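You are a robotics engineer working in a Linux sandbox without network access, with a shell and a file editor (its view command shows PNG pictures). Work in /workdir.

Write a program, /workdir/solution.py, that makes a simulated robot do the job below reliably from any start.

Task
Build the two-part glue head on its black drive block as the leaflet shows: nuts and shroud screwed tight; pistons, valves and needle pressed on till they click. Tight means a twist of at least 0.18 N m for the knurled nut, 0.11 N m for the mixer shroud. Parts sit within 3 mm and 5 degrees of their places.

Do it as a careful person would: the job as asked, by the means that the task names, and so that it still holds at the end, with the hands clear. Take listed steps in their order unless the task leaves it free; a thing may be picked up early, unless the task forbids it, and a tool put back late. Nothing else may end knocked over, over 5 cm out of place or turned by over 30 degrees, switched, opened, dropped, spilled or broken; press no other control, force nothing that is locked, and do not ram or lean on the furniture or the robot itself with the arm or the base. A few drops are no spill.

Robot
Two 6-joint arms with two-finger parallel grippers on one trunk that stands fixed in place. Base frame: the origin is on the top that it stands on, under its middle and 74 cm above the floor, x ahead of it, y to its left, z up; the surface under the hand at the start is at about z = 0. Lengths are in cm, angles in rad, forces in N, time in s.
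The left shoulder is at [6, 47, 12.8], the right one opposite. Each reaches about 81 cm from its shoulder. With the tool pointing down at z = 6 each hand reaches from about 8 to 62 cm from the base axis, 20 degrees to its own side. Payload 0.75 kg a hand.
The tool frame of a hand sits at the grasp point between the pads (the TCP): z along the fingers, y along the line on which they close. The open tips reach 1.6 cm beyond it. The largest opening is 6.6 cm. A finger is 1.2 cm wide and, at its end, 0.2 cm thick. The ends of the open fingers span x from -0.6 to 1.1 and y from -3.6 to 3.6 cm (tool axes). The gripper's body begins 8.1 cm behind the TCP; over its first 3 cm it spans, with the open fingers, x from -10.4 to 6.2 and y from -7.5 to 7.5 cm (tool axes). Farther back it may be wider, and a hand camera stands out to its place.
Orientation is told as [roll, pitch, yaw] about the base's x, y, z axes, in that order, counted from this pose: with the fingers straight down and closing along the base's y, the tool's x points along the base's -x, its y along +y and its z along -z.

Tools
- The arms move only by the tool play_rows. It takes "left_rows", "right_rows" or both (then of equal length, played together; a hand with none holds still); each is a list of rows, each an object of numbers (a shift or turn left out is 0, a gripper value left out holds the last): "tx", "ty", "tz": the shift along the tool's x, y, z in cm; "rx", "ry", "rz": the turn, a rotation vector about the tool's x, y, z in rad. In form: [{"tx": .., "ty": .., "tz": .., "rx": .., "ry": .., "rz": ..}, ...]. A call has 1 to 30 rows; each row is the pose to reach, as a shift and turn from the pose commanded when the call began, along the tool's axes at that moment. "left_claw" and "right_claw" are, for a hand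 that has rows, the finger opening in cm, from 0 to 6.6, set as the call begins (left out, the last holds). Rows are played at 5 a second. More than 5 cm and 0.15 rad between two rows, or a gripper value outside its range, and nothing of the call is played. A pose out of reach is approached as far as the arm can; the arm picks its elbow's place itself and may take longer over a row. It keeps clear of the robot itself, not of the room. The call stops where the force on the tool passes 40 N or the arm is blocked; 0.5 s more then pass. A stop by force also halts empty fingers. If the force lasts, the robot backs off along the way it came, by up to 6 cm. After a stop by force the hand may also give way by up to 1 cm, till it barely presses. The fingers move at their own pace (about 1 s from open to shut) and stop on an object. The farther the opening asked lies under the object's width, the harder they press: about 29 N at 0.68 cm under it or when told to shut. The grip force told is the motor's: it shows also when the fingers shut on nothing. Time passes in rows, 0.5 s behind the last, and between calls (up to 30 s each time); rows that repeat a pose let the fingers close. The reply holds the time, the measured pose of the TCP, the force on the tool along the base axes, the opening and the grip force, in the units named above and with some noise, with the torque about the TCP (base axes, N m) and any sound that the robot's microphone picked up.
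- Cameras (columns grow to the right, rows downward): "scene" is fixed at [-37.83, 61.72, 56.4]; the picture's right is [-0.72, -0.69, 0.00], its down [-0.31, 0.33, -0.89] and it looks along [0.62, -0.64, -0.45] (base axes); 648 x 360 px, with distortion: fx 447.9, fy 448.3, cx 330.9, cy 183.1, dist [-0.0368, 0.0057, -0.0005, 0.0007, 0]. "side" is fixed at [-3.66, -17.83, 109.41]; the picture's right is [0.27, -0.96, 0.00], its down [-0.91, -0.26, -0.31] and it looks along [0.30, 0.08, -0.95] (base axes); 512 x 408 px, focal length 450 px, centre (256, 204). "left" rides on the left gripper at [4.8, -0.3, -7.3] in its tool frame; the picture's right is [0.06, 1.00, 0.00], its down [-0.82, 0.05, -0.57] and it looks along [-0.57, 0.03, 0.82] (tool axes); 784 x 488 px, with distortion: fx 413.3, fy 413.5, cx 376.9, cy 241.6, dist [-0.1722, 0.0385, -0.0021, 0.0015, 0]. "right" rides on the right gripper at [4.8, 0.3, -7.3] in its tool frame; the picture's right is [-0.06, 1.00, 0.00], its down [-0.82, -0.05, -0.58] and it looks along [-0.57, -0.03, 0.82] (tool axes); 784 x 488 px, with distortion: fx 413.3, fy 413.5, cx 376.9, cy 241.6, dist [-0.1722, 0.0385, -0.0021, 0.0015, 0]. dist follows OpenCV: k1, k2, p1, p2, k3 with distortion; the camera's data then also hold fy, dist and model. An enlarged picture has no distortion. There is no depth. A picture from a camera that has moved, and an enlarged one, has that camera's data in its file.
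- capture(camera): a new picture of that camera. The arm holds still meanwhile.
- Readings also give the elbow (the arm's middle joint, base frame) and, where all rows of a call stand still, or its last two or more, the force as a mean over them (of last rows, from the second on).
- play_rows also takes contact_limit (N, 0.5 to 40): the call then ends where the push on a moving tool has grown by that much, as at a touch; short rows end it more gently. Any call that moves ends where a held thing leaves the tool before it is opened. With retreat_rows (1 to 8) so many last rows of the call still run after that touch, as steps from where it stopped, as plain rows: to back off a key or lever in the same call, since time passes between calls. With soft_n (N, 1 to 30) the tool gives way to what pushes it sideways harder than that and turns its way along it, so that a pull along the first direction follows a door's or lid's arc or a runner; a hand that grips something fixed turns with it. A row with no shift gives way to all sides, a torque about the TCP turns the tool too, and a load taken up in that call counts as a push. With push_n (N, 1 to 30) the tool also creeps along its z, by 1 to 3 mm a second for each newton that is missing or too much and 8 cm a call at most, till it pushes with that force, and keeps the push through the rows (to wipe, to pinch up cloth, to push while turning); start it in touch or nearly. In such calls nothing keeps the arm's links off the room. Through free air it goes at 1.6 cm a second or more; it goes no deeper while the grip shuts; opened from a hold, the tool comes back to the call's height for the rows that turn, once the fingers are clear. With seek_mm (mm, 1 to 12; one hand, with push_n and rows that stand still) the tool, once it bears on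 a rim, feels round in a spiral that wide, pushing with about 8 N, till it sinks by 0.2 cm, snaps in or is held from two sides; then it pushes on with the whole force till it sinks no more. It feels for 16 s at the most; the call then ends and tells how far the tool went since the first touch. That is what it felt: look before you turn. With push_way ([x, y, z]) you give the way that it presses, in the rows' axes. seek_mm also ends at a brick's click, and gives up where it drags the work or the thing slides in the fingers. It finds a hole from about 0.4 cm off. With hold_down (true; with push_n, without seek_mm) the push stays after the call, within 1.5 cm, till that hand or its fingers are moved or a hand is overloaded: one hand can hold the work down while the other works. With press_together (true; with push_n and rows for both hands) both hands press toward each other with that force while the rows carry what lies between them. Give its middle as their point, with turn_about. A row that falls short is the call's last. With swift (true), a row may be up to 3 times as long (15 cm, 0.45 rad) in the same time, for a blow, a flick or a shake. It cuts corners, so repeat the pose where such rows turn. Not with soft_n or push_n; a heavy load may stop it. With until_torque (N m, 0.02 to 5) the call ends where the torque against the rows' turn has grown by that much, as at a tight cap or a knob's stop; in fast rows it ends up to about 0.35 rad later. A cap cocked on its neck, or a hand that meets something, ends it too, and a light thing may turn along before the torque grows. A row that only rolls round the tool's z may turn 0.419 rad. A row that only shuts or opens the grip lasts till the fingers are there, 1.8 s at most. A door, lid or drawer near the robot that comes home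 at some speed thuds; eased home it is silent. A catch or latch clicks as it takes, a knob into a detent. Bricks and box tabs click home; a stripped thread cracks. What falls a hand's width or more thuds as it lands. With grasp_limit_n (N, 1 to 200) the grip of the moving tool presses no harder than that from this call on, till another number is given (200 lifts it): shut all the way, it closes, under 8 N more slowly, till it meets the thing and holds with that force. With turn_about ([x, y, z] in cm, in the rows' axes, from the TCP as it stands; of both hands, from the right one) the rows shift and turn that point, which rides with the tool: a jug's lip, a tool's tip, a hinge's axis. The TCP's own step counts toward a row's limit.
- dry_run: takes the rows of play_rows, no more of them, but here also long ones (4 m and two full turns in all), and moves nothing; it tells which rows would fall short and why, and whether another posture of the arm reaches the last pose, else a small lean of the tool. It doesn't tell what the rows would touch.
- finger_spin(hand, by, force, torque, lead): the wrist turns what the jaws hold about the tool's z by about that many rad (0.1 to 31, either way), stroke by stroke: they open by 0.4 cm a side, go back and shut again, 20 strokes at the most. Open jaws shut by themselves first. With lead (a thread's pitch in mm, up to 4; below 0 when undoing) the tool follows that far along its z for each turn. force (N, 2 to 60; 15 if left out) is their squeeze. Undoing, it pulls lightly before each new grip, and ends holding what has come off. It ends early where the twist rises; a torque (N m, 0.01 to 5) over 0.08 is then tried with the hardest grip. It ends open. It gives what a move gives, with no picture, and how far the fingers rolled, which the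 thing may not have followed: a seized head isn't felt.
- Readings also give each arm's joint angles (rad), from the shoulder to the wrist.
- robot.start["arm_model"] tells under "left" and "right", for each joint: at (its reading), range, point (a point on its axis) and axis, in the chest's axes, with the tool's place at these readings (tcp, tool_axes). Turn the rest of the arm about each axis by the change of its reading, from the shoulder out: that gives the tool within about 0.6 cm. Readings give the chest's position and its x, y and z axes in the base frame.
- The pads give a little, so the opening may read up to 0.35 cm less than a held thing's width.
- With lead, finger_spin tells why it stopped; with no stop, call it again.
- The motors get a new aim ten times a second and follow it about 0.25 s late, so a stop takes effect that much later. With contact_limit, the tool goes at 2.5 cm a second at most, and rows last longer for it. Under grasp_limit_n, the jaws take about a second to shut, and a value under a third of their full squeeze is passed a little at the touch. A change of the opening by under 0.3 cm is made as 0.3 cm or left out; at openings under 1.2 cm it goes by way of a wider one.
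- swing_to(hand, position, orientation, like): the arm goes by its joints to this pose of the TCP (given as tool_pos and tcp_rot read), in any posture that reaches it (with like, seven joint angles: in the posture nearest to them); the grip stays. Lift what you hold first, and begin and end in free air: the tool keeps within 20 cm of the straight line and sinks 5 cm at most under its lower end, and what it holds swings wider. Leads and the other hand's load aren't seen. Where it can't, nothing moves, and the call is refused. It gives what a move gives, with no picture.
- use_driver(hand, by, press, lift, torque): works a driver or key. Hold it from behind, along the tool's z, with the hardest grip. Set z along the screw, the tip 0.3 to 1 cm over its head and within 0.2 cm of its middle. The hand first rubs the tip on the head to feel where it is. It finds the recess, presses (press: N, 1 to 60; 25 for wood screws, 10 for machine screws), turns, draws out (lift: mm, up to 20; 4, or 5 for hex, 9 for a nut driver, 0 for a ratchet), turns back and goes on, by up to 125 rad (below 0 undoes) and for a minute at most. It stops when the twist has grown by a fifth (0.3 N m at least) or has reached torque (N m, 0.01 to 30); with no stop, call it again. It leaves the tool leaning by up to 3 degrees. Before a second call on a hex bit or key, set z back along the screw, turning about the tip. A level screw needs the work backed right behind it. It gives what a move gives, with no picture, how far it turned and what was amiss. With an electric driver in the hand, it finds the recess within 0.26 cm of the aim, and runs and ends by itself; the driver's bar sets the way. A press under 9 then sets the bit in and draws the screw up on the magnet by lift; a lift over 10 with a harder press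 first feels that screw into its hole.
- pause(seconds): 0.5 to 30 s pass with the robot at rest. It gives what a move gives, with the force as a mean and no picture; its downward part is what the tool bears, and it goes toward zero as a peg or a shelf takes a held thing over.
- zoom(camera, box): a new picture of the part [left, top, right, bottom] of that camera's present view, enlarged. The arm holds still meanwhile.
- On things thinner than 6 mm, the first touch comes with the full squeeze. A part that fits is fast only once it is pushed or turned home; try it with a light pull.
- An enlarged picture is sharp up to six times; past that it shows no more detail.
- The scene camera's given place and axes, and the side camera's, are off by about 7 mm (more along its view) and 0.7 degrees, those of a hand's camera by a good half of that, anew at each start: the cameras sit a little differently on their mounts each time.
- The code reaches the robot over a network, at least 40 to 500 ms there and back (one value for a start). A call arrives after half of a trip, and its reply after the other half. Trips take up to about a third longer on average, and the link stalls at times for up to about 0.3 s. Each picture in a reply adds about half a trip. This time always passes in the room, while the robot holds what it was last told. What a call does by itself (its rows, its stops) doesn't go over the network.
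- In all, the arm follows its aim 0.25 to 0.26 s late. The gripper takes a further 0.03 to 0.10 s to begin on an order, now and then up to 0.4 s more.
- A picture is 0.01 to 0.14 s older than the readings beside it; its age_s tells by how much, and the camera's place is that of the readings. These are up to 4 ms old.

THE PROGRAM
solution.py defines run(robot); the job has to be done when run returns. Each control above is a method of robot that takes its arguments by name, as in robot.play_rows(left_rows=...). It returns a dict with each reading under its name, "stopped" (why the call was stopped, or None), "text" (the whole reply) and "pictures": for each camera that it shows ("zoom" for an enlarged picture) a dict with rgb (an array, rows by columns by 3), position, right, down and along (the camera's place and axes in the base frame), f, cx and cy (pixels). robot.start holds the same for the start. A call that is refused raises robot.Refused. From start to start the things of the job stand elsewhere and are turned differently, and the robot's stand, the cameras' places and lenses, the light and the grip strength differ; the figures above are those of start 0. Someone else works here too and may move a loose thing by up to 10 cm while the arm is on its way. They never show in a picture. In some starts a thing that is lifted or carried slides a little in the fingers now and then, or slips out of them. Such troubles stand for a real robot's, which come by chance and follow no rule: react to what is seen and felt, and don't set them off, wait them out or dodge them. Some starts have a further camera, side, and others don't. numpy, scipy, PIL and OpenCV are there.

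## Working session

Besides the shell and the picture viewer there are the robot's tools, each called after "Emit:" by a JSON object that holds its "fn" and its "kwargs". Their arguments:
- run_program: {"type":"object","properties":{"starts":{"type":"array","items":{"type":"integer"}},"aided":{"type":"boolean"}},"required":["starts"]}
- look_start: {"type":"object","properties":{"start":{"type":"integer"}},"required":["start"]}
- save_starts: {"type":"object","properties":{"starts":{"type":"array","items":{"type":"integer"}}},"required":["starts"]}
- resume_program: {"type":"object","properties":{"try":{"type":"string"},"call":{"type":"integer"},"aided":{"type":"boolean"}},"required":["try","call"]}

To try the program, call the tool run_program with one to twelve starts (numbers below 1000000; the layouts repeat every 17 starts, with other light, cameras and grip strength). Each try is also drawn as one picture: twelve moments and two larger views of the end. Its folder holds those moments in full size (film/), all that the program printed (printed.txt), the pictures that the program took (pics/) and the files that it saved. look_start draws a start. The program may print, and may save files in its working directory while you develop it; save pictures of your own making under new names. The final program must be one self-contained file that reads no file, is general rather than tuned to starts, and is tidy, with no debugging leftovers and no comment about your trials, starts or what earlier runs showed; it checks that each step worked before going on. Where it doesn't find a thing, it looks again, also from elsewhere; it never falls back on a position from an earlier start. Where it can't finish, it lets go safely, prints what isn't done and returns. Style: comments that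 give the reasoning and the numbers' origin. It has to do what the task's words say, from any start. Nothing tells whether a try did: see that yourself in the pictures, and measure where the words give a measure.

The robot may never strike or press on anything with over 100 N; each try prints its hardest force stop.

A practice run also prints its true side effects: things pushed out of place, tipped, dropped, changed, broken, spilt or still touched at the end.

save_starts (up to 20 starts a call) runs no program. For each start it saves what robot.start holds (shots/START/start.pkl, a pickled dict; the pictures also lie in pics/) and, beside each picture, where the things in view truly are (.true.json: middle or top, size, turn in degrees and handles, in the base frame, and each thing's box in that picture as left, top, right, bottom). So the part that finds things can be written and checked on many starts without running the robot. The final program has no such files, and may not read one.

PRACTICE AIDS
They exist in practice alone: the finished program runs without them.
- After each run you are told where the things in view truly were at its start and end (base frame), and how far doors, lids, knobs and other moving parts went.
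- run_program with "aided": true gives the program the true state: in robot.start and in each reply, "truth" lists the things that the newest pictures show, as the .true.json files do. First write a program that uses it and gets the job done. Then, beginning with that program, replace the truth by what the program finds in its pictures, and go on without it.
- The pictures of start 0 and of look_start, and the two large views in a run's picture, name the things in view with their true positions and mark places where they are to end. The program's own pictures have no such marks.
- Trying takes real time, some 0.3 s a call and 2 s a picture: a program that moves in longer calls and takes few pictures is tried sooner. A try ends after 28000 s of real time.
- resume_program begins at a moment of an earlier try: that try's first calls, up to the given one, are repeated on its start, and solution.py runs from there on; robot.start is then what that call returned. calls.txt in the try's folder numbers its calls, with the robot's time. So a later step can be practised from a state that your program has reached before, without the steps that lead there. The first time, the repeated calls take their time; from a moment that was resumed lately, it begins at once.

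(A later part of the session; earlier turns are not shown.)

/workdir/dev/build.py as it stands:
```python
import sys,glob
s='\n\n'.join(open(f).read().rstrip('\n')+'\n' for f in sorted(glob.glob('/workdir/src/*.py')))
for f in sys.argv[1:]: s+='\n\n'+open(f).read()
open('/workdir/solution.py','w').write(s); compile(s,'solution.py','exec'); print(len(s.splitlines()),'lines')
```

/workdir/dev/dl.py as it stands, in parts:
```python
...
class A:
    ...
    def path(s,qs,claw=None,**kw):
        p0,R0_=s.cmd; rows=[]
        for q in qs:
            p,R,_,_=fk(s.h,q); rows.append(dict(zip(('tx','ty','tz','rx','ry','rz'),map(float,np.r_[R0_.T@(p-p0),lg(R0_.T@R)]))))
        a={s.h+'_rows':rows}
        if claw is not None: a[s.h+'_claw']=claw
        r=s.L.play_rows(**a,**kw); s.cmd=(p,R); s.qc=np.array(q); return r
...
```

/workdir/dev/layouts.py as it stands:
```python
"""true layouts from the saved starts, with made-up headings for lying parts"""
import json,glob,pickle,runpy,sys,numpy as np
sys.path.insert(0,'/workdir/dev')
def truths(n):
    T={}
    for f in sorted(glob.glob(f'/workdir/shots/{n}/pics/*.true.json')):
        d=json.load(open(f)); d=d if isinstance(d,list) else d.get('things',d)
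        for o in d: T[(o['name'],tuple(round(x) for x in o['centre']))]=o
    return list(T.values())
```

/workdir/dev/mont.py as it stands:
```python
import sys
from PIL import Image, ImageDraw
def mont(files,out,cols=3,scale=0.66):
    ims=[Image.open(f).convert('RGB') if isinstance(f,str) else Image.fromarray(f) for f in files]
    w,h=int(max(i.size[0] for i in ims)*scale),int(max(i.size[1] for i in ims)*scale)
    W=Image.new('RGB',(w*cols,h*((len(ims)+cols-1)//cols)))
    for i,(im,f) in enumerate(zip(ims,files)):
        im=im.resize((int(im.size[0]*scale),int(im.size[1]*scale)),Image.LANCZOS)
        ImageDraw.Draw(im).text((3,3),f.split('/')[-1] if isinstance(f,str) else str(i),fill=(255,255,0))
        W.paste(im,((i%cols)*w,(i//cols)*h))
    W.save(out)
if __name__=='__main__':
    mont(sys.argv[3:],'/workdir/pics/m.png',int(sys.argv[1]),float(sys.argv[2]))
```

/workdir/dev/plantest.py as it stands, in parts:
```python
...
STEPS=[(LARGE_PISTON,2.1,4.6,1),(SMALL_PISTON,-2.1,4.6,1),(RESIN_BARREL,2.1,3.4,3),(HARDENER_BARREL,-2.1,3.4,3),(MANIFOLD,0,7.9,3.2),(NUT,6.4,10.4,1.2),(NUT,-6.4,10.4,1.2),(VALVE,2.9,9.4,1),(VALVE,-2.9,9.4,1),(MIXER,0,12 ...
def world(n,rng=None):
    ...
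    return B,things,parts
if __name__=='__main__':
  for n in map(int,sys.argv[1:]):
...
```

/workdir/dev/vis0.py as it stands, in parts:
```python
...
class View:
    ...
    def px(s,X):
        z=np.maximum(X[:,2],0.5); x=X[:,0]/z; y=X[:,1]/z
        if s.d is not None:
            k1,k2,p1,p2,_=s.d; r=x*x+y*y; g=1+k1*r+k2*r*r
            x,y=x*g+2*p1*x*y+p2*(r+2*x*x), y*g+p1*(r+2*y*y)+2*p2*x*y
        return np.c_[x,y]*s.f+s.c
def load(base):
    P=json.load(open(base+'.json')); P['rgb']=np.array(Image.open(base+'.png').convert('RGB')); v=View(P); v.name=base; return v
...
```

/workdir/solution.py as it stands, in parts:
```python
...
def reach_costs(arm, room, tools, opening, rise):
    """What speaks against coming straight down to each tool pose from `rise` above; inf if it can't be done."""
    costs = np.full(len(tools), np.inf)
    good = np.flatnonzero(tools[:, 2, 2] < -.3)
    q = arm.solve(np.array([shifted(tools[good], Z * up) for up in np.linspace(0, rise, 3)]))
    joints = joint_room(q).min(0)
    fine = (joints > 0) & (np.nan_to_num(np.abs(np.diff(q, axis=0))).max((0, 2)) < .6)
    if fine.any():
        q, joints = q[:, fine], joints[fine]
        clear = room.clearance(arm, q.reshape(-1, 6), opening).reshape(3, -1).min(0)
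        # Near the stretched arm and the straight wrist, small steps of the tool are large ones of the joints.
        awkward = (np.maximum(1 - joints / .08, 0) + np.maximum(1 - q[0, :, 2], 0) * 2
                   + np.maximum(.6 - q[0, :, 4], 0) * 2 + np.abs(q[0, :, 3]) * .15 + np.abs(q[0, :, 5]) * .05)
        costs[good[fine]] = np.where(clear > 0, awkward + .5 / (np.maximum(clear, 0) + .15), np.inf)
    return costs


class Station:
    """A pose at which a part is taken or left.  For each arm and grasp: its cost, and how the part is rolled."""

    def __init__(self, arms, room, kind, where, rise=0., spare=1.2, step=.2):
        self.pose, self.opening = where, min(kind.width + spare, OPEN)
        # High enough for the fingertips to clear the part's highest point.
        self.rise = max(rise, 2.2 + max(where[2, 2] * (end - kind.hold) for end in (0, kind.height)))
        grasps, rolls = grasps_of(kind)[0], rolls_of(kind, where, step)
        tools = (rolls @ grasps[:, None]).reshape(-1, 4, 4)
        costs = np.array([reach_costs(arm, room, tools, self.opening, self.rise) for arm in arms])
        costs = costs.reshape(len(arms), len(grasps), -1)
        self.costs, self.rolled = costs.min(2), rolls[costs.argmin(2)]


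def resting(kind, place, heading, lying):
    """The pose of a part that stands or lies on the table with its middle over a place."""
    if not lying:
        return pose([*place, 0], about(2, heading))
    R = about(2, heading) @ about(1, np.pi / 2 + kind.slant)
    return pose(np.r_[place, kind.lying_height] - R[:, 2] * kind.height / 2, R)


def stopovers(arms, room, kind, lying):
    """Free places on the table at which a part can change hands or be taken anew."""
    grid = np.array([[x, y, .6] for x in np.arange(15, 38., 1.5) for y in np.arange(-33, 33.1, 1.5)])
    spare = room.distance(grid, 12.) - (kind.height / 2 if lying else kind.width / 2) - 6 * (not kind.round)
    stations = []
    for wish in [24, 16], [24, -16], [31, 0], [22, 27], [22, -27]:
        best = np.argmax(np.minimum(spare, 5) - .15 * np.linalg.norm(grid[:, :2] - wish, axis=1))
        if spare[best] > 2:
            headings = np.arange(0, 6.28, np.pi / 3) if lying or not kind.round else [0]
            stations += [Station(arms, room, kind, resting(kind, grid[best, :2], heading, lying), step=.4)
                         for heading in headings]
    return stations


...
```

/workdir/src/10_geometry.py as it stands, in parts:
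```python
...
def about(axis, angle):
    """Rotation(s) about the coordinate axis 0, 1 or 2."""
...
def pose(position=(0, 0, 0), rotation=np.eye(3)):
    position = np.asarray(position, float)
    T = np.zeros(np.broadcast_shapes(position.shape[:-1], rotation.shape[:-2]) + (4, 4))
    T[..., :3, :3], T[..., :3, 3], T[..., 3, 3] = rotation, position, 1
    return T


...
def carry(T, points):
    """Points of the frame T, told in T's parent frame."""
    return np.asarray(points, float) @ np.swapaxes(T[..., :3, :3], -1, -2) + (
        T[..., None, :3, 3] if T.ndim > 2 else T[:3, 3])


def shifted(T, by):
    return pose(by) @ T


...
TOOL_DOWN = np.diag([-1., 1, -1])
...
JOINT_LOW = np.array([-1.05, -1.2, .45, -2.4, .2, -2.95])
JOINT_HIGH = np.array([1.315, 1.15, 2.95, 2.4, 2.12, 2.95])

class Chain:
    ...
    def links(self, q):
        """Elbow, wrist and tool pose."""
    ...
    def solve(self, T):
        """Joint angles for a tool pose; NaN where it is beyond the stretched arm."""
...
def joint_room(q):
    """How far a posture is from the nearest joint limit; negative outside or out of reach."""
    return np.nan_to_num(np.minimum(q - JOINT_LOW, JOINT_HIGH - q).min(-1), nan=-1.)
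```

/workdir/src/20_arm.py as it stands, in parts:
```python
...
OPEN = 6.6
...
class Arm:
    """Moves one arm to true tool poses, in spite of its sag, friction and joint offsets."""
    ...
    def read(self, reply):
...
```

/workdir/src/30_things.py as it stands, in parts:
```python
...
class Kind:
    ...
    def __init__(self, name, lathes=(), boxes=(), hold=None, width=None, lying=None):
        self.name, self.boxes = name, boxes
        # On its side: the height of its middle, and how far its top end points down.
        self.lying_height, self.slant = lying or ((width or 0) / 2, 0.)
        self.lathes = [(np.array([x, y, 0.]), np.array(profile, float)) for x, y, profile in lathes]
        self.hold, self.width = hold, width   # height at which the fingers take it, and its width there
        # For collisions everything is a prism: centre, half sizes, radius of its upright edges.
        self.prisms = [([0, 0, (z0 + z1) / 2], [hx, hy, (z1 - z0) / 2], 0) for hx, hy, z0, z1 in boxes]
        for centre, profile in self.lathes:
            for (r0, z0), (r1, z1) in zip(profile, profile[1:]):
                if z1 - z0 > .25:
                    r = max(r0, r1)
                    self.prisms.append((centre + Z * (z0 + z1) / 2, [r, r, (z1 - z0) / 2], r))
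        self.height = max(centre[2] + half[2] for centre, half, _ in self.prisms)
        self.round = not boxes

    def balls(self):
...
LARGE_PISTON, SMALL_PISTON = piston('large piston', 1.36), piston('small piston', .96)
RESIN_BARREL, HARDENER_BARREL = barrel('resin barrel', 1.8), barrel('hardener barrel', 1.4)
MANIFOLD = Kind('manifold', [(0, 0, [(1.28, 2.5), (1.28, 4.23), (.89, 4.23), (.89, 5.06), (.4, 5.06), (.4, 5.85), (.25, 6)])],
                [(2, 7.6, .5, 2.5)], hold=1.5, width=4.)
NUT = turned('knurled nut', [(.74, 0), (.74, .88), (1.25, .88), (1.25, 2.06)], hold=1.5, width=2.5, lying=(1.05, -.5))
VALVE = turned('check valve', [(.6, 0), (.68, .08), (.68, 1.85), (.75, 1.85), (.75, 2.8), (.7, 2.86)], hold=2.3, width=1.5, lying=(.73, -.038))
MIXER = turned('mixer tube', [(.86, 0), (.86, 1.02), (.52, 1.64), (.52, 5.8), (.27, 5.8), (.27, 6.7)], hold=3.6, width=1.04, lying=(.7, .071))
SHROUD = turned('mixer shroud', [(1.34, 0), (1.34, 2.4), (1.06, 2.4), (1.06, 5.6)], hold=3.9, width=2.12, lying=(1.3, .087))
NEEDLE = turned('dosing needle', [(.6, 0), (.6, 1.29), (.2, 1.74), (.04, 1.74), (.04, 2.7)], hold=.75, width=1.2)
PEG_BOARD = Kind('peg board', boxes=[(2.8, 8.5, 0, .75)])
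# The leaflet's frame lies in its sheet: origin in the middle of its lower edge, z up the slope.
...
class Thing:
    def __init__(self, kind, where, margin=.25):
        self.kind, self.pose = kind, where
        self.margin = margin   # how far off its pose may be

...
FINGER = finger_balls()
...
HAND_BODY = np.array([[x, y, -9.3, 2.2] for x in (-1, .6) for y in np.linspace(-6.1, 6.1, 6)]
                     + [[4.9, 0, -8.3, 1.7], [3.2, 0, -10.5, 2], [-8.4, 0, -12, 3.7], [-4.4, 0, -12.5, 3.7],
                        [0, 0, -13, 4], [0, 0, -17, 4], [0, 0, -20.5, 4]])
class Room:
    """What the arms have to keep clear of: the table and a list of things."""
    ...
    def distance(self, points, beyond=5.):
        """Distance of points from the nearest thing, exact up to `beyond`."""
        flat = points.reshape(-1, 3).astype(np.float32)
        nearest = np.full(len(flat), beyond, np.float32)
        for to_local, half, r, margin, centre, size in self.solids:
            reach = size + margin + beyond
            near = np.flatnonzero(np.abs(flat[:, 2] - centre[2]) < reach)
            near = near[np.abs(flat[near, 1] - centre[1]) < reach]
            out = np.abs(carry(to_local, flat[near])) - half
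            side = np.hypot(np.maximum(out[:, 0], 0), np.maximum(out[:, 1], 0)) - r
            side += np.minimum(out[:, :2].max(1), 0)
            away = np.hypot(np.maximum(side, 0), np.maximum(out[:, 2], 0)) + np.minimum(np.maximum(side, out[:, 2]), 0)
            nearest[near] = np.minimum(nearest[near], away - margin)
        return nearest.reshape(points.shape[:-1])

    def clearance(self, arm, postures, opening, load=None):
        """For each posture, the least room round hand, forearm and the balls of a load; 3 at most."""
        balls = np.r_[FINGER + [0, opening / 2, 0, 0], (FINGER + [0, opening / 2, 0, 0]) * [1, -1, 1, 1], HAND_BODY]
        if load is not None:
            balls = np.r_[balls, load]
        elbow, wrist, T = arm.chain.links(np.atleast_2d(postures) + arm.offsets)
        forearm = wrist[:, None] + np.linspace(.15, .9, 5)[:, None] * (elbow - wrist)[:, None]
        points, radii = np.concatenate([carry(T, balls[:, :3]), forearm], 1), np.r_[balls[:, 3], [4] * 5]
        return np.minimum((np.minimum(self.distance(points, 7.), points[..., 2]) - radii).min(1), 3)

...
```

```bash
cd /workdir; cat > src/40_grasps.py <<'E'
# ---------------------------------------------------------------- choosing grasps
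# The fingers close across a part's axis, and the hand may lean against that axis by any angle.  A
# lying part is taken with a slanted hand, which is slanted the other way once the part is upright.

class Grasps:
    """All the ways to hold one kind of part: tool poses in its frame, and what goes with each."""

    LEANS = np.radians([0, 12, 24, 35, 45, 55, 68, 90, 112, 125, 140, 180,
                        -12, -24, -35, -45, -55, -68, -90, -112, -125, -140])

    def __init__(self, kind):
        rows = []

        def add(frame, leans, hold, width, cost, makeshift=False):
            # The part's axis passes through the middle of the pads, or nearer their tips if it lies
            # low.  A nut is held on the wrist's own axis, as it is spun in the grasp that brings it.
            for pinch, more in ([.2, 0, .9], 0), ([.3, 0, 1.2], .5):
                for lean in leans:
                    R = frame @ about(1, lean) @ TOOL_DOWN
                    point = np.array(pinch) * [kind is not NUT, 1, 1]
                    # With a positive lean the camera is above the hand at the seat, and sees more.
                    rows.append((pose(Z * hold - R @ point, R), width, makeshift,
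                                 cost + more + abs(np.sin(lean)) * (1 + 3 * (kind is NUT)) + .4 * (lean < 0)))

        upright = self.LEANS[np.abs(self.LEANS) < 1]
        if kind is MANIFOLD:   # by its sides, or from anywhere by its round boss
            for heading in np.pi / 2, -np.pi / 2:
                add(about(2, heading), upright, kind.hold, kind.width, 0)
            for heading in np.arange(0, 6.28, np.pi / 6):
                add(about(2, heading), upright, 3.5, 2.56, 1.5)
        else:
            add(np.eye(3), self.LEANS, kind.hold, kind.width, 0)
            # Askew or by its two ends, a lying part can at least be taken out of a tight corner.
            from_above = self.LEANS[(self.LEANS > .6) & (self.LEANS < 2.5)]
            for skew in .4, -.4:
                for side in 1, -1:
                    add(about(0, skew), side * from_above, kind.hold, kind.width / np.cos(skew) + .5, 1.5, True)
            if kind is not NEEDLE and kind.height < 5.8:
                for side in 1, -1:
                    add(about(0, np.pi / 2), side * from_above, kind.height / 2, kind.height, 1, True)
        self.poses, self.widths, self.makeshift, self.costs = map(np.array, zip(*rows))


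GRASPS = {kind: Grasps(kind) for kind in PARTS}


def is_lying(where):
    return abs(where[2, 2]) < .7


def rolls_of(kind, where, step=.2):
    """The poses of a part that look the same, as far as a grasp can make use of them, and their costs."""
    if kind is MANIFOLD:
        angles = costs = np.zeros(1)
    elif is_lying(where):   # the fingers have to close nearly level
        slopes = np.tile([0, .14, -.14, .28, -.28], 2)
        angles, costs = np.arctan2(where[2, 1], where[2, 0]) + np.repeat([0, np.pi], 5) + slopes, 3 * np.abs(slopes)
    else:
        angles = np.arange(0, 6.28, step)
        costs = 0 * angles
    return where @ pose(rotation=about(2, angles)), costs


def reach_costs(arm, room, tools, openings, rise):
    """What speaks against coming straight down to each tool pose from `rise` above; inf if it can't be done."""
    costs = np.full(len(tools), np.inf)
    good = np.flatnonzero(tools[:, 2, 2] < -.3)
    q = arm.solve(np.array([shifted(tools[good], Z * up) for up in np.linspace(0, rise, 3)]))
    joints = joint_room(q).min(0)
    fine = (joints > 0) & (np.nan_to_num(np.abs(np.diff(q, axis=0))).max((0, 2), initial=0) < .6)
    if fine.any():
        good, q, joints = good[fine], q[:, fine], joints[fine]
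        clear = np.min([room.clearance(arm, level, openings[good]) for level in q], axis=0)
        # Near the stretched arm and the straight wrist, small steps of the tool are large ones of the joints.
        awkward = (np.maximum(1 - joints / .06, 0) + np.maximum(1 - q[0, :, 2], 0) * 2
                   + np.maximum(.6 - q[0, :, 4], 0) * 2 + np.abs(q[0, :, 3]) * .15 + np.abs(q[0, :, 5]) * .05)
        # A clearance just under nothing only eats into the margins: that is a last resort.
        costs[good] = np.where(clear > -.15, awkward + .5 / (np.maximum(clear, 0) + .15) - 40 * np.minimum(clear, 0), np.inf)
    return costs


class Station:
    """A pose at which a part is taken or left.  For each arm and grasp: its cost, and how the part is rolled."""

    SPARE = .7   # the least by which the fingers open wider than the part

    def __init__(self, arms, room, kind, where, rise=0., step=.2):
        self.pose = where
        # High enough for the fingertips to clear the part's highest point.
        self.rise = max(rise, 1.5 + max(where[2, 2] * (end - kind.hold) for end in (0, kind.height))
                        + kind.width / 2 * is_lying(where) + .7)
        grasps, (rolls, slopes) = GRASPS[kind], rolls_of(kind, where, step)
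        usable = np.flatnonzero(~grasps.makeshift | is_lying(where))
        tools = (rolls @ grasps.poses[usable, None]).reshape(-1, 4, 4)
        openings = np.repeat(grasps.widths[usable] + self.SPARE, len(rolls))
        costs = np.full((len(arms), len(grasps.poses), len(rolls)), np.inf)
        costs[:, usable] = np.reshape([reach_costs(arm, room, tools, openings, self.rise) for arm in arms],
                                      (len(arms), -1, len(rolls))) + slopes
        self.costs, self.rolled = costs.min(2), rolls[costs.argmin(2)]


def resting(kind, place, heading, lying):
    """The pose of a part that stands or lies on the table with its middle over a place."""
    if not lying:
        return pose([*place, 0], about(2, heading))
    R = about(2, heading) @ about(1, np.pi / 2 + kind.slant)
    return pose(np.r_[place, kind.lying_height] - R[:, 2] * kind.height / 2, R)


def stopovers(arms, room, kind, lying):
    """Free places on the table at which a part can change hands or be taken anew."""
    grid = np.array([[x, y, .6] for x in np.arange(13, 40., 1.5) for y in np.arange(-39, 39.1, 1.5)])
    size = 7.6 if kind is MANIFOLD else max(kind.height * lying, kind.width) / 2
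    spare = room.distance(grid, 14.) - size
    stations = []
    for wish in [24, 15], [24, -15], [31, 0], [24, 30], [24, -30]:
        best = np.argmax(np.minimum(spare, 6) - .2 * np.linalg.norm(grid[:, :2] - wish, axis=1))
        if spare[best] > 1.5:
            headings = np.arange(0, 6.28, np.pi / 3) if lying or kind is MANIFOLD else [0]
            stations += [Station(arms, room, kind, resting(kind, grid[best, :2], heading, lying), step=.4)
                         for heading in headings]
    return stations


def next_carry(arms, room, kind, start, seat, direct=True):
    """The first leg of the cheapest way from start to seat: its whole cost, arm, grasp and where to.

    Setting a part down on the way costs as much as a quite awkward grasp, and more if it is laid
    down, as it may roll.  Without `direct` the part has to be set down, as its seat isn't ready.
    """
    stations, tolls = [start, seat], [0, 0]
    for lying, toll in (None, 0), (False, 4.), (True, 6.):
        if lying is not None and not (lying and kind is MANIFOLD):
            more = stopovers(arms, room, kind, lying)
            stations, tolls = stations + more, tolls + [toll] * len(more)
        costs = np.array([station.costs for station in stations])
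        legs = (costs[:, None] + costs + GRASPS[kind].costs).reshape(len(costs), len(costs), -1)
        lengths = legs.min(2) + np.array(tolls)
        lengths[:, 0] = np.inf
        totals = lengths[0] + dijkstra(lengths.T, indices=1)
        if not direct:
            totals[1] = np.inf
        to = totals.argmin()
        if totals[to] < 7 + toll:
            break
    arm, grasp = np.unravel_index(legs[0, to].argmin(), start.costs.shape)
    return totals[to], arm, grasp, stations[to]
E
python3 - <<'E'
s=open('/workdir/src/30_things.py').read()
s=s.replace("""        self.round = not boxes
""","")
s=s.replace("""PEG_BOARD = Kind""","""PARTS = (LARGE_PISTON, SMALL_PISTON, RESIN_BARREL, HARDENER_BARREL, MANIFOLD, NUT, VALVE, MIXER, SHROUD, NEEDLE)
PEG_BOARD = Kind""")
s=s.replace("self.margin = margin   # how far off its pose may be","self.margin = margin   # how far off its place may be, sideways")
s=s.replace("""            side = np.hypot(np.maximum(out[:, 0], 0), np.maximum(out[:, 1], 0)) - r
""","""            side = np.hypot(np.maximum(out[:, 0], 0), np.maximum(out[:, 1], 0)) - r - margin
""")
s=s.replace("np.minimum(nearest[near], away - margin)","np.minimum(nearest[near], away)")
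s=s.replace('''        balls = np.r_[FINGER + [0, opening / 2, 0, 0], (FINGER + [0, opening / 2, 0, 0]) * [1, -1, 1, 1], HAND_BODY]
        if load is not None:
            balls = np.r_[balls, load]
        elbow, wrist, T = arm.chain.links(np.atleast_2d(postures) + arm.offsets)
        forearm = wrist[:, None] + np.linspace(.15, .9, 5)[:, None] * (elbow - wrist)[:, None]
        points, radii = np.concatenate([carry(T, balls[:, :3]), forearm], 1), np.r_[balls[:, 3], [4] * 5]
''','''        balls = np.concatenate([FINGER, FINGER * [1, -1, 1, 1], HAND_BODY] + [load] * (load is not None))
        spread = np.r_[np.repeat([.5, -.5], len(FINGER)), np.zeros(len(balls) - 2 * len(FINGER))]
        elbow, wrist, T = arm.chain.links(np.atleast_2d(postures) + arm.offsets)
        hand = carry(T, balls[:, :3]) + spread[:, None] * (T[:, :3, 1] * np.reshape(opening, (-1, 1)))[:, None]
        forearm = wrist[:, None] + np.linspace(.15, .9, 5)[:, None] * (elbow - wrist)[:, None]
        points, radii = np.concatenate([hand, forearm], 1), np.r_[balls[:, 3], [4] * 5]
''')
open('/workdir/src/30_things.py','w').write(s)
s=open('/workdir/dev/plantest.py').read()
s=s[:s.index("if __name__")]+'''
def desc(kind,a,g,st,to,seat):
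    G=GRASPS[kind]; lean=np.degrees(np.arccos(-G.poses[g][2,2]))*np.sign(G.poses[g][2,0]+1e-9)
    return '%s%d%s(%.1f,%.1f)%s'%('LR'[a],round(lean),'*' if G.makeshift[g] or (kind is MANIFOLD and G.widths[g]<3) else '',st.costs[a,g],to.costs[a,g],'' if to is seat else '>' if to.pose[2,2]>.7 else '~')
if __name__=='__main__':
  for n in map(int,sys.argv[1:]):
    class R: start=pickle.load(open(f'/workdir/shots/{n}/start.pkl','rb'))
    arms=[Arm(R,'left'),Arm(R,'right')]; B,things,parts=world(n); out=[]; t0=time.time(); todo=[]
    for kind,y,z,entry in STEPS:
        seatp=pose(B+[0,y,z]); todo.append((min((p for p in parts if p.kind is kind and p not in [t[0] for t in todo]),key=lambda p:np.linalg.norm(p.middle-seatp[:3,3])),seatp,entry))
    for i,(p,seatp,entry) in enumerate(todo):
        kind=p.kind; later=Room(things+[Thing(q.kind,s) for q,s,_ in todo[:i]]); st=Station(arms,later,kind,p.pose)
        bare=Station(arms,Room(things),kind,p.pose)
        if st.costs.min()>bare.costs.min()+3:
            now=things+[o for o in parts if o is not p]; room=Room(now+[Thing(q.kind,s) for q,s,_ in todo[:i]]); st=Station(arms,Room(now),kind,p.pose)
            c,a,g,to=next_carry(arms,room,kind,st,Station(arms,later,kind,seatp,entry+1.3),False)
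            out.append('EARLY '+kind.name.split()[-1][:4]+':'+(desc(kind,a,g,st,to,None) if np.isfinite(c) else 'FAIL'))
            if np.isfinite(c): p.pose=to.pose
    for p,seatp,entry in todo:
        kind=p.kind; s=kind.name.split()[-1][:4]+':'
        room=Room(things+[o for o in parts if o is not p]); seat=Station(arms,room,kind,seatp,entry+1.3)
        for k in range(5):
            st=Station(arms,room,kind,p.pose); c,a,g,to=next_carry(arms,room,kind,st,seat)
            if np.isinf(c): s+='FAIL(%s,%s)'%(np.isfinite(st.costs).any(),np.isfinite(seat.costs).any()); break
            s+=desc(kind,a,g,st,to,seat); p.pose=to.pose
            if to is seat: break
        p.pose=seatp
        if '>' in s or '~' in s or 'F' in s or '*' in s or max(st.costs[a,g],to.costs[a,g])>2.9 or (kind is NUT and '0(' not in s): out.append(s)
    print(n,'%.0fs'%(time.time()-t0),' '.join(out),flush=True)
'''
open('/workdir/dev/plantest.py','w').write(s)
E
sed -i 's/JOINT_HIGH = np.array(\[1.315/JOINT_HIGH = np.array([1.325/' src/10_geometry.py
python3 dev/build.py; export OMP_NUM_THREADS=1; python3 dev/plantest.py 0 1 2 3 4 5 6 7 8 > /tmp/a.txt & python3 dev/plantest.py 9 10 11 12 13 14 15 16 > /tmp/b.txt; wait; cat /tmp/a.txt /tmp/b.txt
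```

```text
646 lines
0 12s EARLY tube:R0(0.7,0.2)> valv:R-112(1.6,1.4)~L35(2.5,1.0)
1 10s valv:L-122*(2.6,2.0)~L35(2.1,1.0) need:L68(5.7,1.5)
2 9s nut:L35(0.7,0.6) nut:R12(1.0,0.6) valv:FAIL(False,True) shro:R45(6.8,0.8)
3 7s EARLY tube:R0(0.8,0.2)> nut:L12(1.0,0.6) valv:R68(1.5,3.7)
4 9s nut:R35(0.7,0.6) need:R55(9.7,1.5)
5 9s valv:R-110*(1.7,1.6)~L35(2.1,1.0) need:L68(7.5,1.5)
6 7s nut:L12(0.6,0.6) valv:R55(2.0,3.9) valv:R68(1.5,3.6)
7 9s mani:L0*(0.3,0.2) nut:L24(0.6,0.6) valv:R35(5.6,2.1) need:R90(3.5,1.5)~R68(2.6,1.6)
8 17s nut:R45(3.3,0.6) nut:L45(0.9,1.2) valv:L68(1.5,3.7) valv:L90(1.1,1.1)~L35(2.0,1.4) shro:L90(1.1,1.0)~L45(1.3,0.8) need:R-125(4.2,3.7)~L68(2.5,1.6)
9 14s valv:R90(1.1,1.1)~R35(2.0,2.1) shro:R140(3.4,0.8)~R68(1.3,0.8)
10 6s nut:L12(0.6,0.5) valv:L68(1.5,3.2)
11 21s nut:R-55(1.4,0.9) valv:L90*(2.4,2.2)~L35(2.0,1.1) valv:FAIL(False,True) shro:R112(0.8,0.8)~R45(1.3,0.8) need:R68(8.6,1.5)
12 9s nut:R24(0.7,0.6) need:R90(1.5,1.5)~L68(2.6,1.5)
13 13s nut:R12(0.5,0.7) nut:L24(0.6,0.7) valv:FAIL(False,True) valv:R-140(2.3,2.5)~R35(2.1,1.2)
14 13s mani:R12*(0.3,0.3) nut:L12(0.5,1.4) valv:R68(3.0,3.7) shro:R-112(1.9,0.6)~L45(1.4,0.8) need:FAIL(False,True)
15 11s nut:L12(0.5,1.1) valv:R68(3.9,1.5)~R35(2.1,2.1) valv:L45(2.0,3.2)
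16 13s mani:L35*(0.4,0.4) valv:L90(1.5,1.1)~L35(2.0,1.0) valv:R-68(1.5,3.2) need:R90*(4.3,1.5)~R68(2.5,1.5)
```

```bash
cd /workdir; cat > dev/plandiag.py <<'E'
from plantest import *
for n,name in((2,'check valve'),(11,'check valve'),(13,'check valve'),(14,'dosing needle')):
    class R: start=pickle.load(open(f'/workdir/shots/{n}/start.pkl','rb'))
    arms=[Arm(R,'left'),Arm(R,'right')]; B,things,parts=world(n); done=[]
    for p in parts:
        kind=p.kind
        if kind.name!=name: continue
        for label,others in(('bare',things),('all',things+[o for o in parts if o is not p])):
            room=Room(others); st=Station(arms,room,kind,p.pose); G=GRASPS[kind]; ro=rolls_of(kind,p.pose)[0]
            tools=(ro@G.poses[:,None]).reshape(-1,4,4); op=np.repeat(G.widths+.7,len(ro)); k=tools[:,2,2]<-.3; tools=tools[k]; op=op[k]; best=(-9,'no ik',0,0)
            for a in arms:
                q=a.solve(tools); ok=joint_room(q)>0
                if ok.any():
                    c=room.clearance(a,q[ok],op[ok]); i=c.argmax(); who=min(others,key=lambda o:Room([o]).clearance(a,q[ok][i],op[ok][i])[0])
                    best=max(best,(round(float(c[i]),2),who.kind.name,a.side,tools[ok][i][:3,2].round(1).tolist(),tools[ok][i][:3,0].round(1).tolist()))
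            print(n,label,kind.name,p.middle,'axis',p.pose[:3,2],'B',B[:2],round(st.costs.min(),1),best)
E
cd dev; OMP_NUM_THREADS=1 python3 plandiag.py; python3 - <<'E'
import sys; sys.path.insert(0,'/workdir/dev')
from vis0 import *
from mont import mont
ims=[]
for n,c in((2,(16,6)),(11,(19,-8)),(13,(22,3)),(14,(9,-7))):
    v=load(f'/workdir/shots/{n}/pics/000_side'); p=v.px((np.array([[*c,0.]])-v.t)@v.R)[0].astype(int); ims.append(cv2.resize(v.rgb[max(p[1]-70,0):p[1]+70,p[0]-90:p[0]+90],None,fx=4,fy=4,interpolation=cv2.INTER_CUBIC))
mont(ims,'/workdir/pics/m.png',2,1)
E
```

```text
2 bare check valve [ 23.3 -24.5   0.7] axis [ 0.3 -0.9  0. ] B [19.5  3.6] 1.1 (0.35, 'drive block', 'right', [0.0, -0.0, -1.0], [-0.3, 0.9, -0.0])
2 all check valve [ 23.3 -24.5   0.7] axis [ 0.3 -0.9  0. ] B [19.5  3.6] 1.1 (0.35, 'drive block', 'right', [0.0, -0.0, -1.0], [-0.3, 0.9, -0.0])
2 bare check valve [13.6  8.4  0.7] axis [0.9 0.4 0. ] B [19.5  3.6] inf (-1.0, 'drive block', 'left', [-0.3, -0.6, -0.7], [-0.7, -0.4, 0.6])
2 all check valve [13.6  8.4  0.7] axis [0.9 0.4 0. ] B [19.5  3.6] inf (-1.0, 'drive block', 'left', [-0.3, -0.6, -0.7], [-0.7, -0.4, 0.6])
11 bare check valve [12.8  8.5  0.7] axis [-0.8  0.6  0. ] B [19.5 -2.8] 1.7 (0.18, 'drive block', 'right', [-0.4, 0.1, -0.9], [0.9, -0.2, -0.4])
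11 all check valve [12.8  8.5  0.7] axis [-0.8  0.6  0. ] B [19.5 -2.8] 1.7 (0.18, 'drive block', 'right', [-0.4, 0.1, -0.9], [0.9, -0.2, -0.4])
11 bare check valve [ 21.6 -20.    0.7] axis [-0.  1.  0.] B [19.5 -2.8] 1.1 (0.34, 'drive block', 'right', [-0.0, 0.0, -1.0], [-0.0, 1.0, 0.0])
11 all check valve [ 21.6 -20.    0.7] axis [-0.  1.  0.] B [19.5 -2.8] inf (-0.33, 'mixer shroud', 'right', [-0.0, 0.6, -0.8], [0.5, 0.7, 0.5])
13 bare check valve [22.5  8.2  0.7] axis [-0.7 -0.7  0. ] B [24.5 -0.5] inf (-0.37, 'drive block', 'left', [0.4, -0.5, -0.8], [0.6, -0.6, 0.6])
13 all check valve [22.5  8.2  0.7] axis [-0.7 -0.7  0. ] B [24.5 -0.5] inf (-0.37, 'drive block', 'left', [0.4, -0.5, -0.8], [0.6, -0.6, 0.6])
13 bare check valve [  9.2 -14.9   0.7] axis [-0.4  0.9  0. ] B [24.5 -0.5] 1.7 (0.18, 'drive block', 'right', [-0.3, 0.3, -0.9], [0.6, -0.6, -0.4])
13 all check valve [  9.2 -14.9   0.7] axis [-0.4  0.9  0. ] B [24.5 -0.5] 2.3 (0.11, 'mixer tube', 'right', [-0.3, 0.7, -0.6], [0.2, -0.6, -0.8])
14 bare dosing needle [ 6.  -7.   0.6] axis [-0.9  0.5  0. ] B [14.5 -8. ] inf (-0.57, 'drive block', 'right', [-0.5, 0.3, -0.8], [0.4, -0.8, -0.5])
14 all dosing needle [ 6.  -7.   0.6] axis [-0.9  0.5  0. ] B [14.5 -8. ] inf (-0.57, 'drive block', 'right', [-0.5, 0.3, -0.8], [0.4, -0.8, -0.5])
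```

View /workdir/pics/m.png

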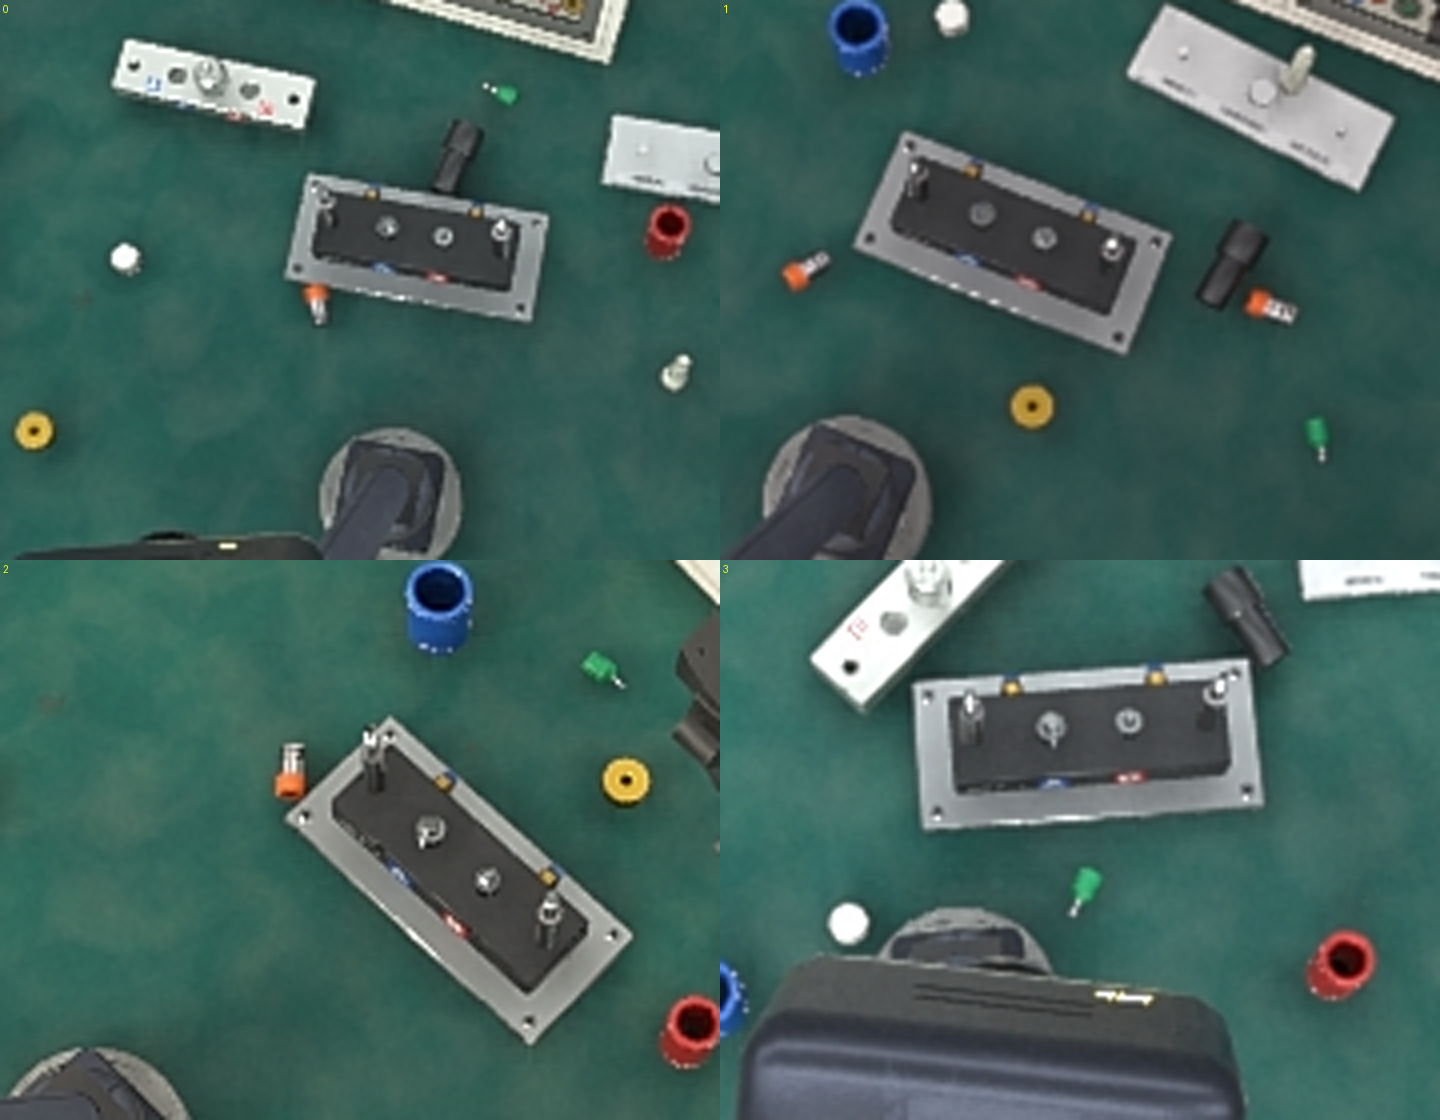

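```bash
cd /workdir; cat > src/40_grasps.py <<'E'
# ---------------------------------------------------------------- choosing grasps
# The fingers close across a part's axis, and the hand may lean against that axis by any angle.  A
# lying part is taken with a slanted hand, which is slanted the other way once the part is upright.

LEANS = np.radians([0, 12, 24, 35, 45, 55, 68, 90, 112, 125, 140, 180,
                    -12, -24, -35, -45, -55, -68, -90, -112, -125, -140])
SPARE = .7   # the least by which the fingers open wider than the part


class Grasp:
    """A way to hold a part: the tool's pose in the part's frame, and what speaks against it."""

    def __init__(self, frame, hold, pinch, width, cost, makeshift=False):
        R = frame @ TOOL_DOWN
        self.pose = pose(Z * hold - R @ pinch, R)
        self.width, self.cost, self.makeshift = width, cost, makeshift


def proper_grasps(kind):
    """The grasps in which a part can be built in."""
    if kind is MANIFOLD:   # by its sides, or from anywhere by its round boss
        holds = ([(heading, kind.hold, kind.width, 0) for heading in (np.pi / 2, -np.pi / 2)]
                 + [(heading, 3.5, 2.56, 1.5) for heading in np.arange(0, 6.28, np.pi / 6)])
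    else:
        holds = [(0, kind.hold, kind.width, 0)]
    # The part's axis passes through the middle of the pads, or nearer their tips if it lies low.  A nut
    # is spun in the grasp that brings it, so it is held on the wrist's own axis, and straight if possible.
    # With a positive lean the camera is above the hand at the seat, and sees more.
    return [Grasp(about(2, heading) @ about(1, lean), hold, [across * (kind is not NUT), 0, along], width,
                  cost + more + abs(np.sin(lean)) * (1 + 7 * (kind is NUT)) + .4 * (lean < 0))
            for heading, hold, width, cost in holds for across, along, more in ((.2, .9, 0), (.3, 1.2, .5))
            for lean in LEANS if kind is not MANIFOLD or abs(lean) < 1]


def makeshift_grasps(arms, room, kind, where):
    """Grasps that only take a lying part out of a tight corner: off its middle, askew or by its ends.

    They are found by drawing many at random, and again near the best of those.
    """
    random = np.random.default_rng(0)
    first, last = (.4, .9) if kind is NEEDLE else (.5, kind.height - .4)
    by_ends = kind is not NEEDLE and kind.height + SPARE < OPEN

    def grasp(draw):
        hold, skew, lean, across, along, side, way = draw
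        width = kind.width if hold * kind.height < 2.4 and kind.width > kind.foot else max(kind.width, kind.foot)
        hold, skew = first + hold * (last - first), skew - .5
        if by_ends and way > .7:
            hold, skew, width = kind.height / 2, skew / 2 + np.pi / 2, kind.height
        frame = about(0, skew) @ about(1, (.6 + 1.95 * lean) * (1 if side > .5 else -1))
        askew = min(abs(skew), abs(skew - np.pi / 2))
        return Grasp(frame, hold, [.65 * across - .05, 0, 1 + .35 * along], width + 1.6 * askew, 1 + 2 * askew, True)

    draws = random.random((400, 7))
    for spread in .15, .08, .04, 0:
        grasps = [grasp(draw) for draw in draws]
        costs = Station(arms, room, grasps, kind, where, least=-3).costs.min(0) + [g.cost for g in grasps]
        best = np.argsort(costs)[:15]
        draws = np.r_[draws[best], np.clip(np.repeat(draws[best], 12, 0) + random.normal(0, spread, (180, 7)), 0, 1)]
    return [grasps[i] for i in best]


def is_lying(where):
    return abs(where[2, 2]) < .7


def rolls_of(kind, where, step):
    """The poses of a part that look the same, as far as a grasp can make use of them, and their costs."""
    if kind is MANIFOLD:
        angles = costs = np.zeros(1)
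    elif is_lying(where):   # the fingers have to close nearly level
        slopes = np.tile([0, .15, -.15, .3, -.3], 2)
        angles, costs = np.arctan2(where[2, 1], where[2, 0]) + np.repeat([0, np.pi], 5) + slopes, 3 * np.abs(slopes)
    else:
        angles = np.arange(0, 6.28, step)
        costs = 0 * angles
    return where @ pose(rotation=about(2, angles)), costs


def reach_costs(arm, room, tools, openings, rise, least):
    """What speaks against coming straight down to each tool pose from `rise` above; inf if it can't be done."""
    costs = np.full(len(tools), np.inf)
    good = np.flatnonzero(tools[:, 2, 2] < -.3)
    q = arm.solve(np.array([shifted(tools[good], Z * up) for up in np.linspace(0, rise, 3)]))
    joints = joint_room(q).min(0)
    fine = (joints > 0) & (np.nan_to_num(np.abs(np.diff(q, axis=0))).max((0, 2), initial=0) < .6)
    if fine.any():
        good, q, joints = good[fine], q[:, fine], joints[fine]
        clear = np.min([room.clearance(arm, level, openings[good]) for level in q], axis=0)
        # Near the stretched arm and the straight wrist, small steps of the tool are large ones of the joints.
        awkward = (np.maximum(1 - joints / .06, 0) + np.maximum(1 - q[0, :, 2], 0) * 2
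                   + np.maximum(.6 - q[0, :, 4], 0) * 2 + np.abs(q[0, :, 3]) * .15 + np.abs(q[0, :, 5]) * .05)
        tight = .5 / (np.maximum(clear, 0) + .15) - 40 * np.minimum(clear, 0)
        costs[good] = np.where(clear > least, awkward + tight, np.inf)
    return costs


class Station:
    """A pose at which a part is taken or left.  For each arm and grasp: its cost, and how the part is rolled.

    A clearance just under nothing only eats into the margins, and is let pass as a last resort.
    """

    def __init__(self, arms, room, grasps, kind, where, rise=0., step=.2, least=-.15):
        self.pose = where
        # High enough for the fingertips to clear the part's highest point.
        self.rise = max(rise, 2.2 + max(where[2, 2] * (end - kind.hold) for end in (0, kind.height))
                        + kind.width / 2 * is_lying(where))
        rolls, slopes = rolls_of(kind, where, step)
        usable = [i for i, grasp in enumerate(grasps) if is_lying(where) or not grasp.makeshift]
        tools = np.concatenate([rolls @ grasps[i].pose for i in usable])
        openings = np.repeat([grasps[i].width + SPARE for i in usable], len(rolls))
        costs = np.full((len(arms), len(grasps), len(rolls)), np.inf)
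        costs[:, usable] = np.reshape([reach_costs(arm, room, tools, openings, self.rise, least) for arm in arms],
                                      (len(arms), -1, len(rolls))) + slopes
        self.costs, self.rolled = costs.min(2), rolls[costs.argmin(2)]


def resting(kind, place, heading, lying):
    """The pose of a part that stands or lies on the table with its middle over a place."""
    if not lying:
        return pose([*place, 0], about(2, heading))
    R = about(2, heading) @ about(1, np.pi / 2 + kind.slant)
    return pose(np.r_[place, kind.lying_height] - R[:, 2] * kind.height / 2, R)


def stopovers(room, kind, lying):
    """Free places on the table at which a part can change hands or be taken anew."""
    grid = np.array([[x, y, .6] for x in np.arange(13, 40., 1.5) for y in np.arange(-39, 39.1, 1.5)])
    size = 7.6 if kind is MANIFOLD else max(kind.height * lying, kind.width) / 2
    spare = room.distance(grid, 14.) - size
    best = {np.argmax(np.minimum(spare, 6) - .2 * np.linalg.norm(grid[:, :2] - wish, axis=1))
            for wish in ([24, 15], [24, -15], [31, 0], [24, 30], [24, -30])}
    return [resting(kind, grid[i, :2], heading, lying) for i in best if spare[i] > 1.5
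            for heading in (np.arange(0, 6.28, np.pi / 3) if lying or kind is MANIFOLD else [0])]


class Carry:
    """The first leg of the cheapest way that takes a part from where it is to its seat.

    Setting it down on the way costs as much as a quite awkward grasp, and more if it is laid down, as
    it may roll.  If the seat isn't ready yet, `later` is the room as it will be by then, and the part
    only goes to a stopover.
    """

    def __init__(self, arms, room, kind, where, seat, rise, later=None):
        grasps = proper_grasps(kind)
        start = Station(arms, room, grasps, kind, where)
        if is_lying(where) and kind is not MANIFOLD and start.costs.min() > 4:
            grasps += makeshift_grasps(arms, room, kind, where)
            start = Station(arms, room, grasps, kind, where)
        stations, tolls = [start, Station(arms, later or room, grasps, kind, seat, rise)], [0, 0]
        for lying, toll in (None, 0), (False, 4.), (True, 6.):
            if lying is not None and not (lying and kind is MANIFOLD):
                more = [Station(arms, later or room, grasps, kind, place, step=.4)
                        for place in stopovers(later or room, kind, lying)]
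                stations, tolls = stations + more, tolls + [toll] * len(more)
            costs = np.array([station.costs for station in stations])
            legs = (costs[:, None] + costs + [grasp.cost for grasp in grasps]).reshape(len(costs), len(costs), -1)
            lengths = legs.min(2) + np.array(tolls)
            lengths[:, 0] = np.inf
            totals = lengths[0] + dijkstra(lengths.T, indices=1)
            if later:
                totals[1] = np.inf
            to = totals.argmin()
            if totals[to] < 7 + toll or np.isinf(start.costs).all():
                break
        arm, grasp = np.unravel_index(legs[0, to].argmin(), start.costs.shape)
        self.cost, self.arm, self.grasp, self.to_seat = totals[to], arms[arm], grasps[grasp], to == 1
        self.start, self.goal = start.rolled[arm, grasp], stations[to].rolled[arm, grasp]
        self.lift, self.rise, self.start_cost = start.rise, stations[to].rise, start.costs.min()
        self.c = start.costs[arm, grasp], stations[to].costs[arm, grasp]  # DEV
E
python3 - <<'E'
s=open('/workdir/src/30_things.py').read()
s=s.replace("""        self.height = max(""","""        self.foot = 2 * max(self.prisms[0][1][:2])
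        self.height = max(""")
open('/workdir/src/30_things.py','w').write(s)
s=open('/workdir/src/40_grasps.py').read()
s=s.replace("""        width = kind.width if hold * kind.height < 2.4 and kind.width > kind.foot else max(kind.width, kind.foot)
        hold, skew = first + hold * (last - first), skew - .5
""","""        hold, skew, width = first + hold * (last - first), skew - .5, max(kind.width, kind.foot)
""")
open('/workdir/src/40_grasps.py','w').write(s)
s=open('/workdir/dev/plantest.py').read()
s=s[:s.index("def desc")]+'''
def desc(c):
    G=c.grasp; lean=np.degrees(np.arccos(-G.pose[2,2]))*np.sign(G.pose[2,0]+1e-9)
    return '%s%d%s(%.1f,%.1f)%s'%(c.arm.side[0].upper(),round(lean),'*' if G.makeshift else '',*c.c,'' if c.to_seat else '>' if c.goal[2,2]>.7 else '~') if np.isfinite(c.cost) else 'FAIL'
if __name__=='__main__':
  for n in map(int,sys.argv[1:]):
    class R: start=pickle.load(open(f'/workdir/shots/{n}/start.pkl','rb'))
    arms=[Arm(R,'left'),Arm(R,'right')]; B,things,parts=world(n); out=[]; t0=time.time(); todo=[]
    for kind,y,z,entry in STEPS:
        seatp=pose(B+[0,y,z]); todo.append((min((p for p in parts if p.kind is kind and p not in [t[0] for t in todo]),key=lambda p:np.linalg.norm(p.middle-seatp[:3,3])),seatp,entry))
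    for i,(p,seatp,entry) in enumerate(todo):
        kind=p.kind; built=[Thing(q.kind,s) for q,s,_ in todo[:i]]; G=proper_grasps(kind)
        then,bare=(Station(arms,Room(t),G,kind,p.pose).costs.min() for t in(things+built,things))
        if i and (then>bare+3 or then>8):
            now=things+[o for o in parts if o is not p]
            c=Carry(arms,Room(now),kind,p.pose,seatp,entry+1.3,Room(now+built)); out.append('EARLY '+kind.name.split()[-1][:4]+':'+desc(c))
            if np.isfinite(c.cost): p.pose=c.goal
    for p,seatp,entry in todo:
        kind=p.kind; s=kind.name.split()[-1][:4]+':'; room=Room(things+[o for o in parts if o is not p])
        for k in range(5):
            c=Carry(arms,room,kind,p.pose,seatp,entry+1.3); s+=desc(c); p.pose=c.goal
            if c.to_seat or np.isinf(c.cost): break
        p.pose=seatp
        if '>' in s or '~' in s or 'F' in s or '*' in s or max(c.c)>2.9 or (kind is NUT and '0(' not in s): out.append(s)
    print(n,'%.0fs'%(time.time()-t0),' '.join(out),flush=True)
'''
open('/workdir/dev/plantest.py','w').write(s)
E
python3 dev/build.py; export OMP_NUM_THREADS=1; python3 dev/plantest.py 0 1 2 3 4 5 6 7 8 > /tmp/a.txt & python3 dev/plantest.py 9 10 11 12 13 14 15 16 > /tmp/b.txt; wait; cat /tmp/a.txt /tmp/b.txt
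```

```text
671 lines
0 8s EARLY tube:R0(0.7,0.2)> valv:R-112(1.6,1.4)~L35(2.5,1.0)
1 9s valv:L-142*(1.3,1.1)~L35(2.8,1.0) need:L68(5.7,1.5)
2 7s EARLY valv:L70*(1.7,1.7)~ nut:L35(0.7,0.6) nut:R12(1.0,0.6) shro:R45(4.5,0.8)
3 6s EARLY tube:R0(0.8,0.2)> nut:L12(1.0,0.6) valv:R68(1.5,3.7)
4 8s EARLY need:R89*(2.4,1.1)~ nut:R35(0.7,0.6)
5 8s valv:R-106*(1.8,1.0)~L35(2.1,1.0) need:L68(7.9,1.5)
6 5s nut:L12(0.6,0.6) valv:R55(2.0,3.9) valv:R68(1.5,3.6)
7 7s nut:L24(0.6,0.6) valv:R45(2.0,0.7)>L0(0.3,0.7) need:R90(3.4,1.5)~R68(2.6,1.6)
8 12s nut:R-12(7.3,0.6) nut:L35(2.1,0.7) valv:L68(1.5,3.7) valv:L90(1.1,1.1)~L35(2.0,1.4) shro:L90(1.1,1.0)~L45(1.3,0.8) need:R-128*(1.5,1.5)~L68(2.5,1.6)
9 7s valv:R90(1.1,1.1)~R35(2.0,2.1) shro:R140(3.4,0.8)~R68(1.3,0.8)
10 5s nut:L12(0.6,0.5) valv:L68(1.5,3.2)
11 14s nut:R-45(2.3,1.0) valv:L90*(1.2,1.1)~L35(2.0,1.1) valv:R88*(1.0,1.0)~R35(2.0,1.2) shro:R112(0.8,0.8)~R45(1.3,0.8) need:R68(8.9,1.5)
12 6s nut:R24(0.7,0.6) need:R90(1.5,1.5)~L68(2.6,1.5)
13 10s EARLY valv:L-119*(7.3,1.2)~ nut:R12(0.5,0.7) nut:L12(1.5,0.8) valv:R-140(2.3,2.5)~R35(2.1,1.2)
14 9s EARLY need:R-118*(3.8,1.8)~ nut:L12(0.5,1.4) valv:R68(3.0,3.7) shro:R112(2.0,0.7)~R68(1.2,0.8)
15 10s nut:L12(0.5,1.1) valv:R-75*(2.1,1.0)~R35(2.1,2.1) valv:L45(2.0,3.2)
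16 9s valv:L90(1.5,1.1)~L35(2.0,1.0) valv:R-68(1.5,3.2) need:R-90*(2.8,1.1)~L68(2.5,1.6)
```

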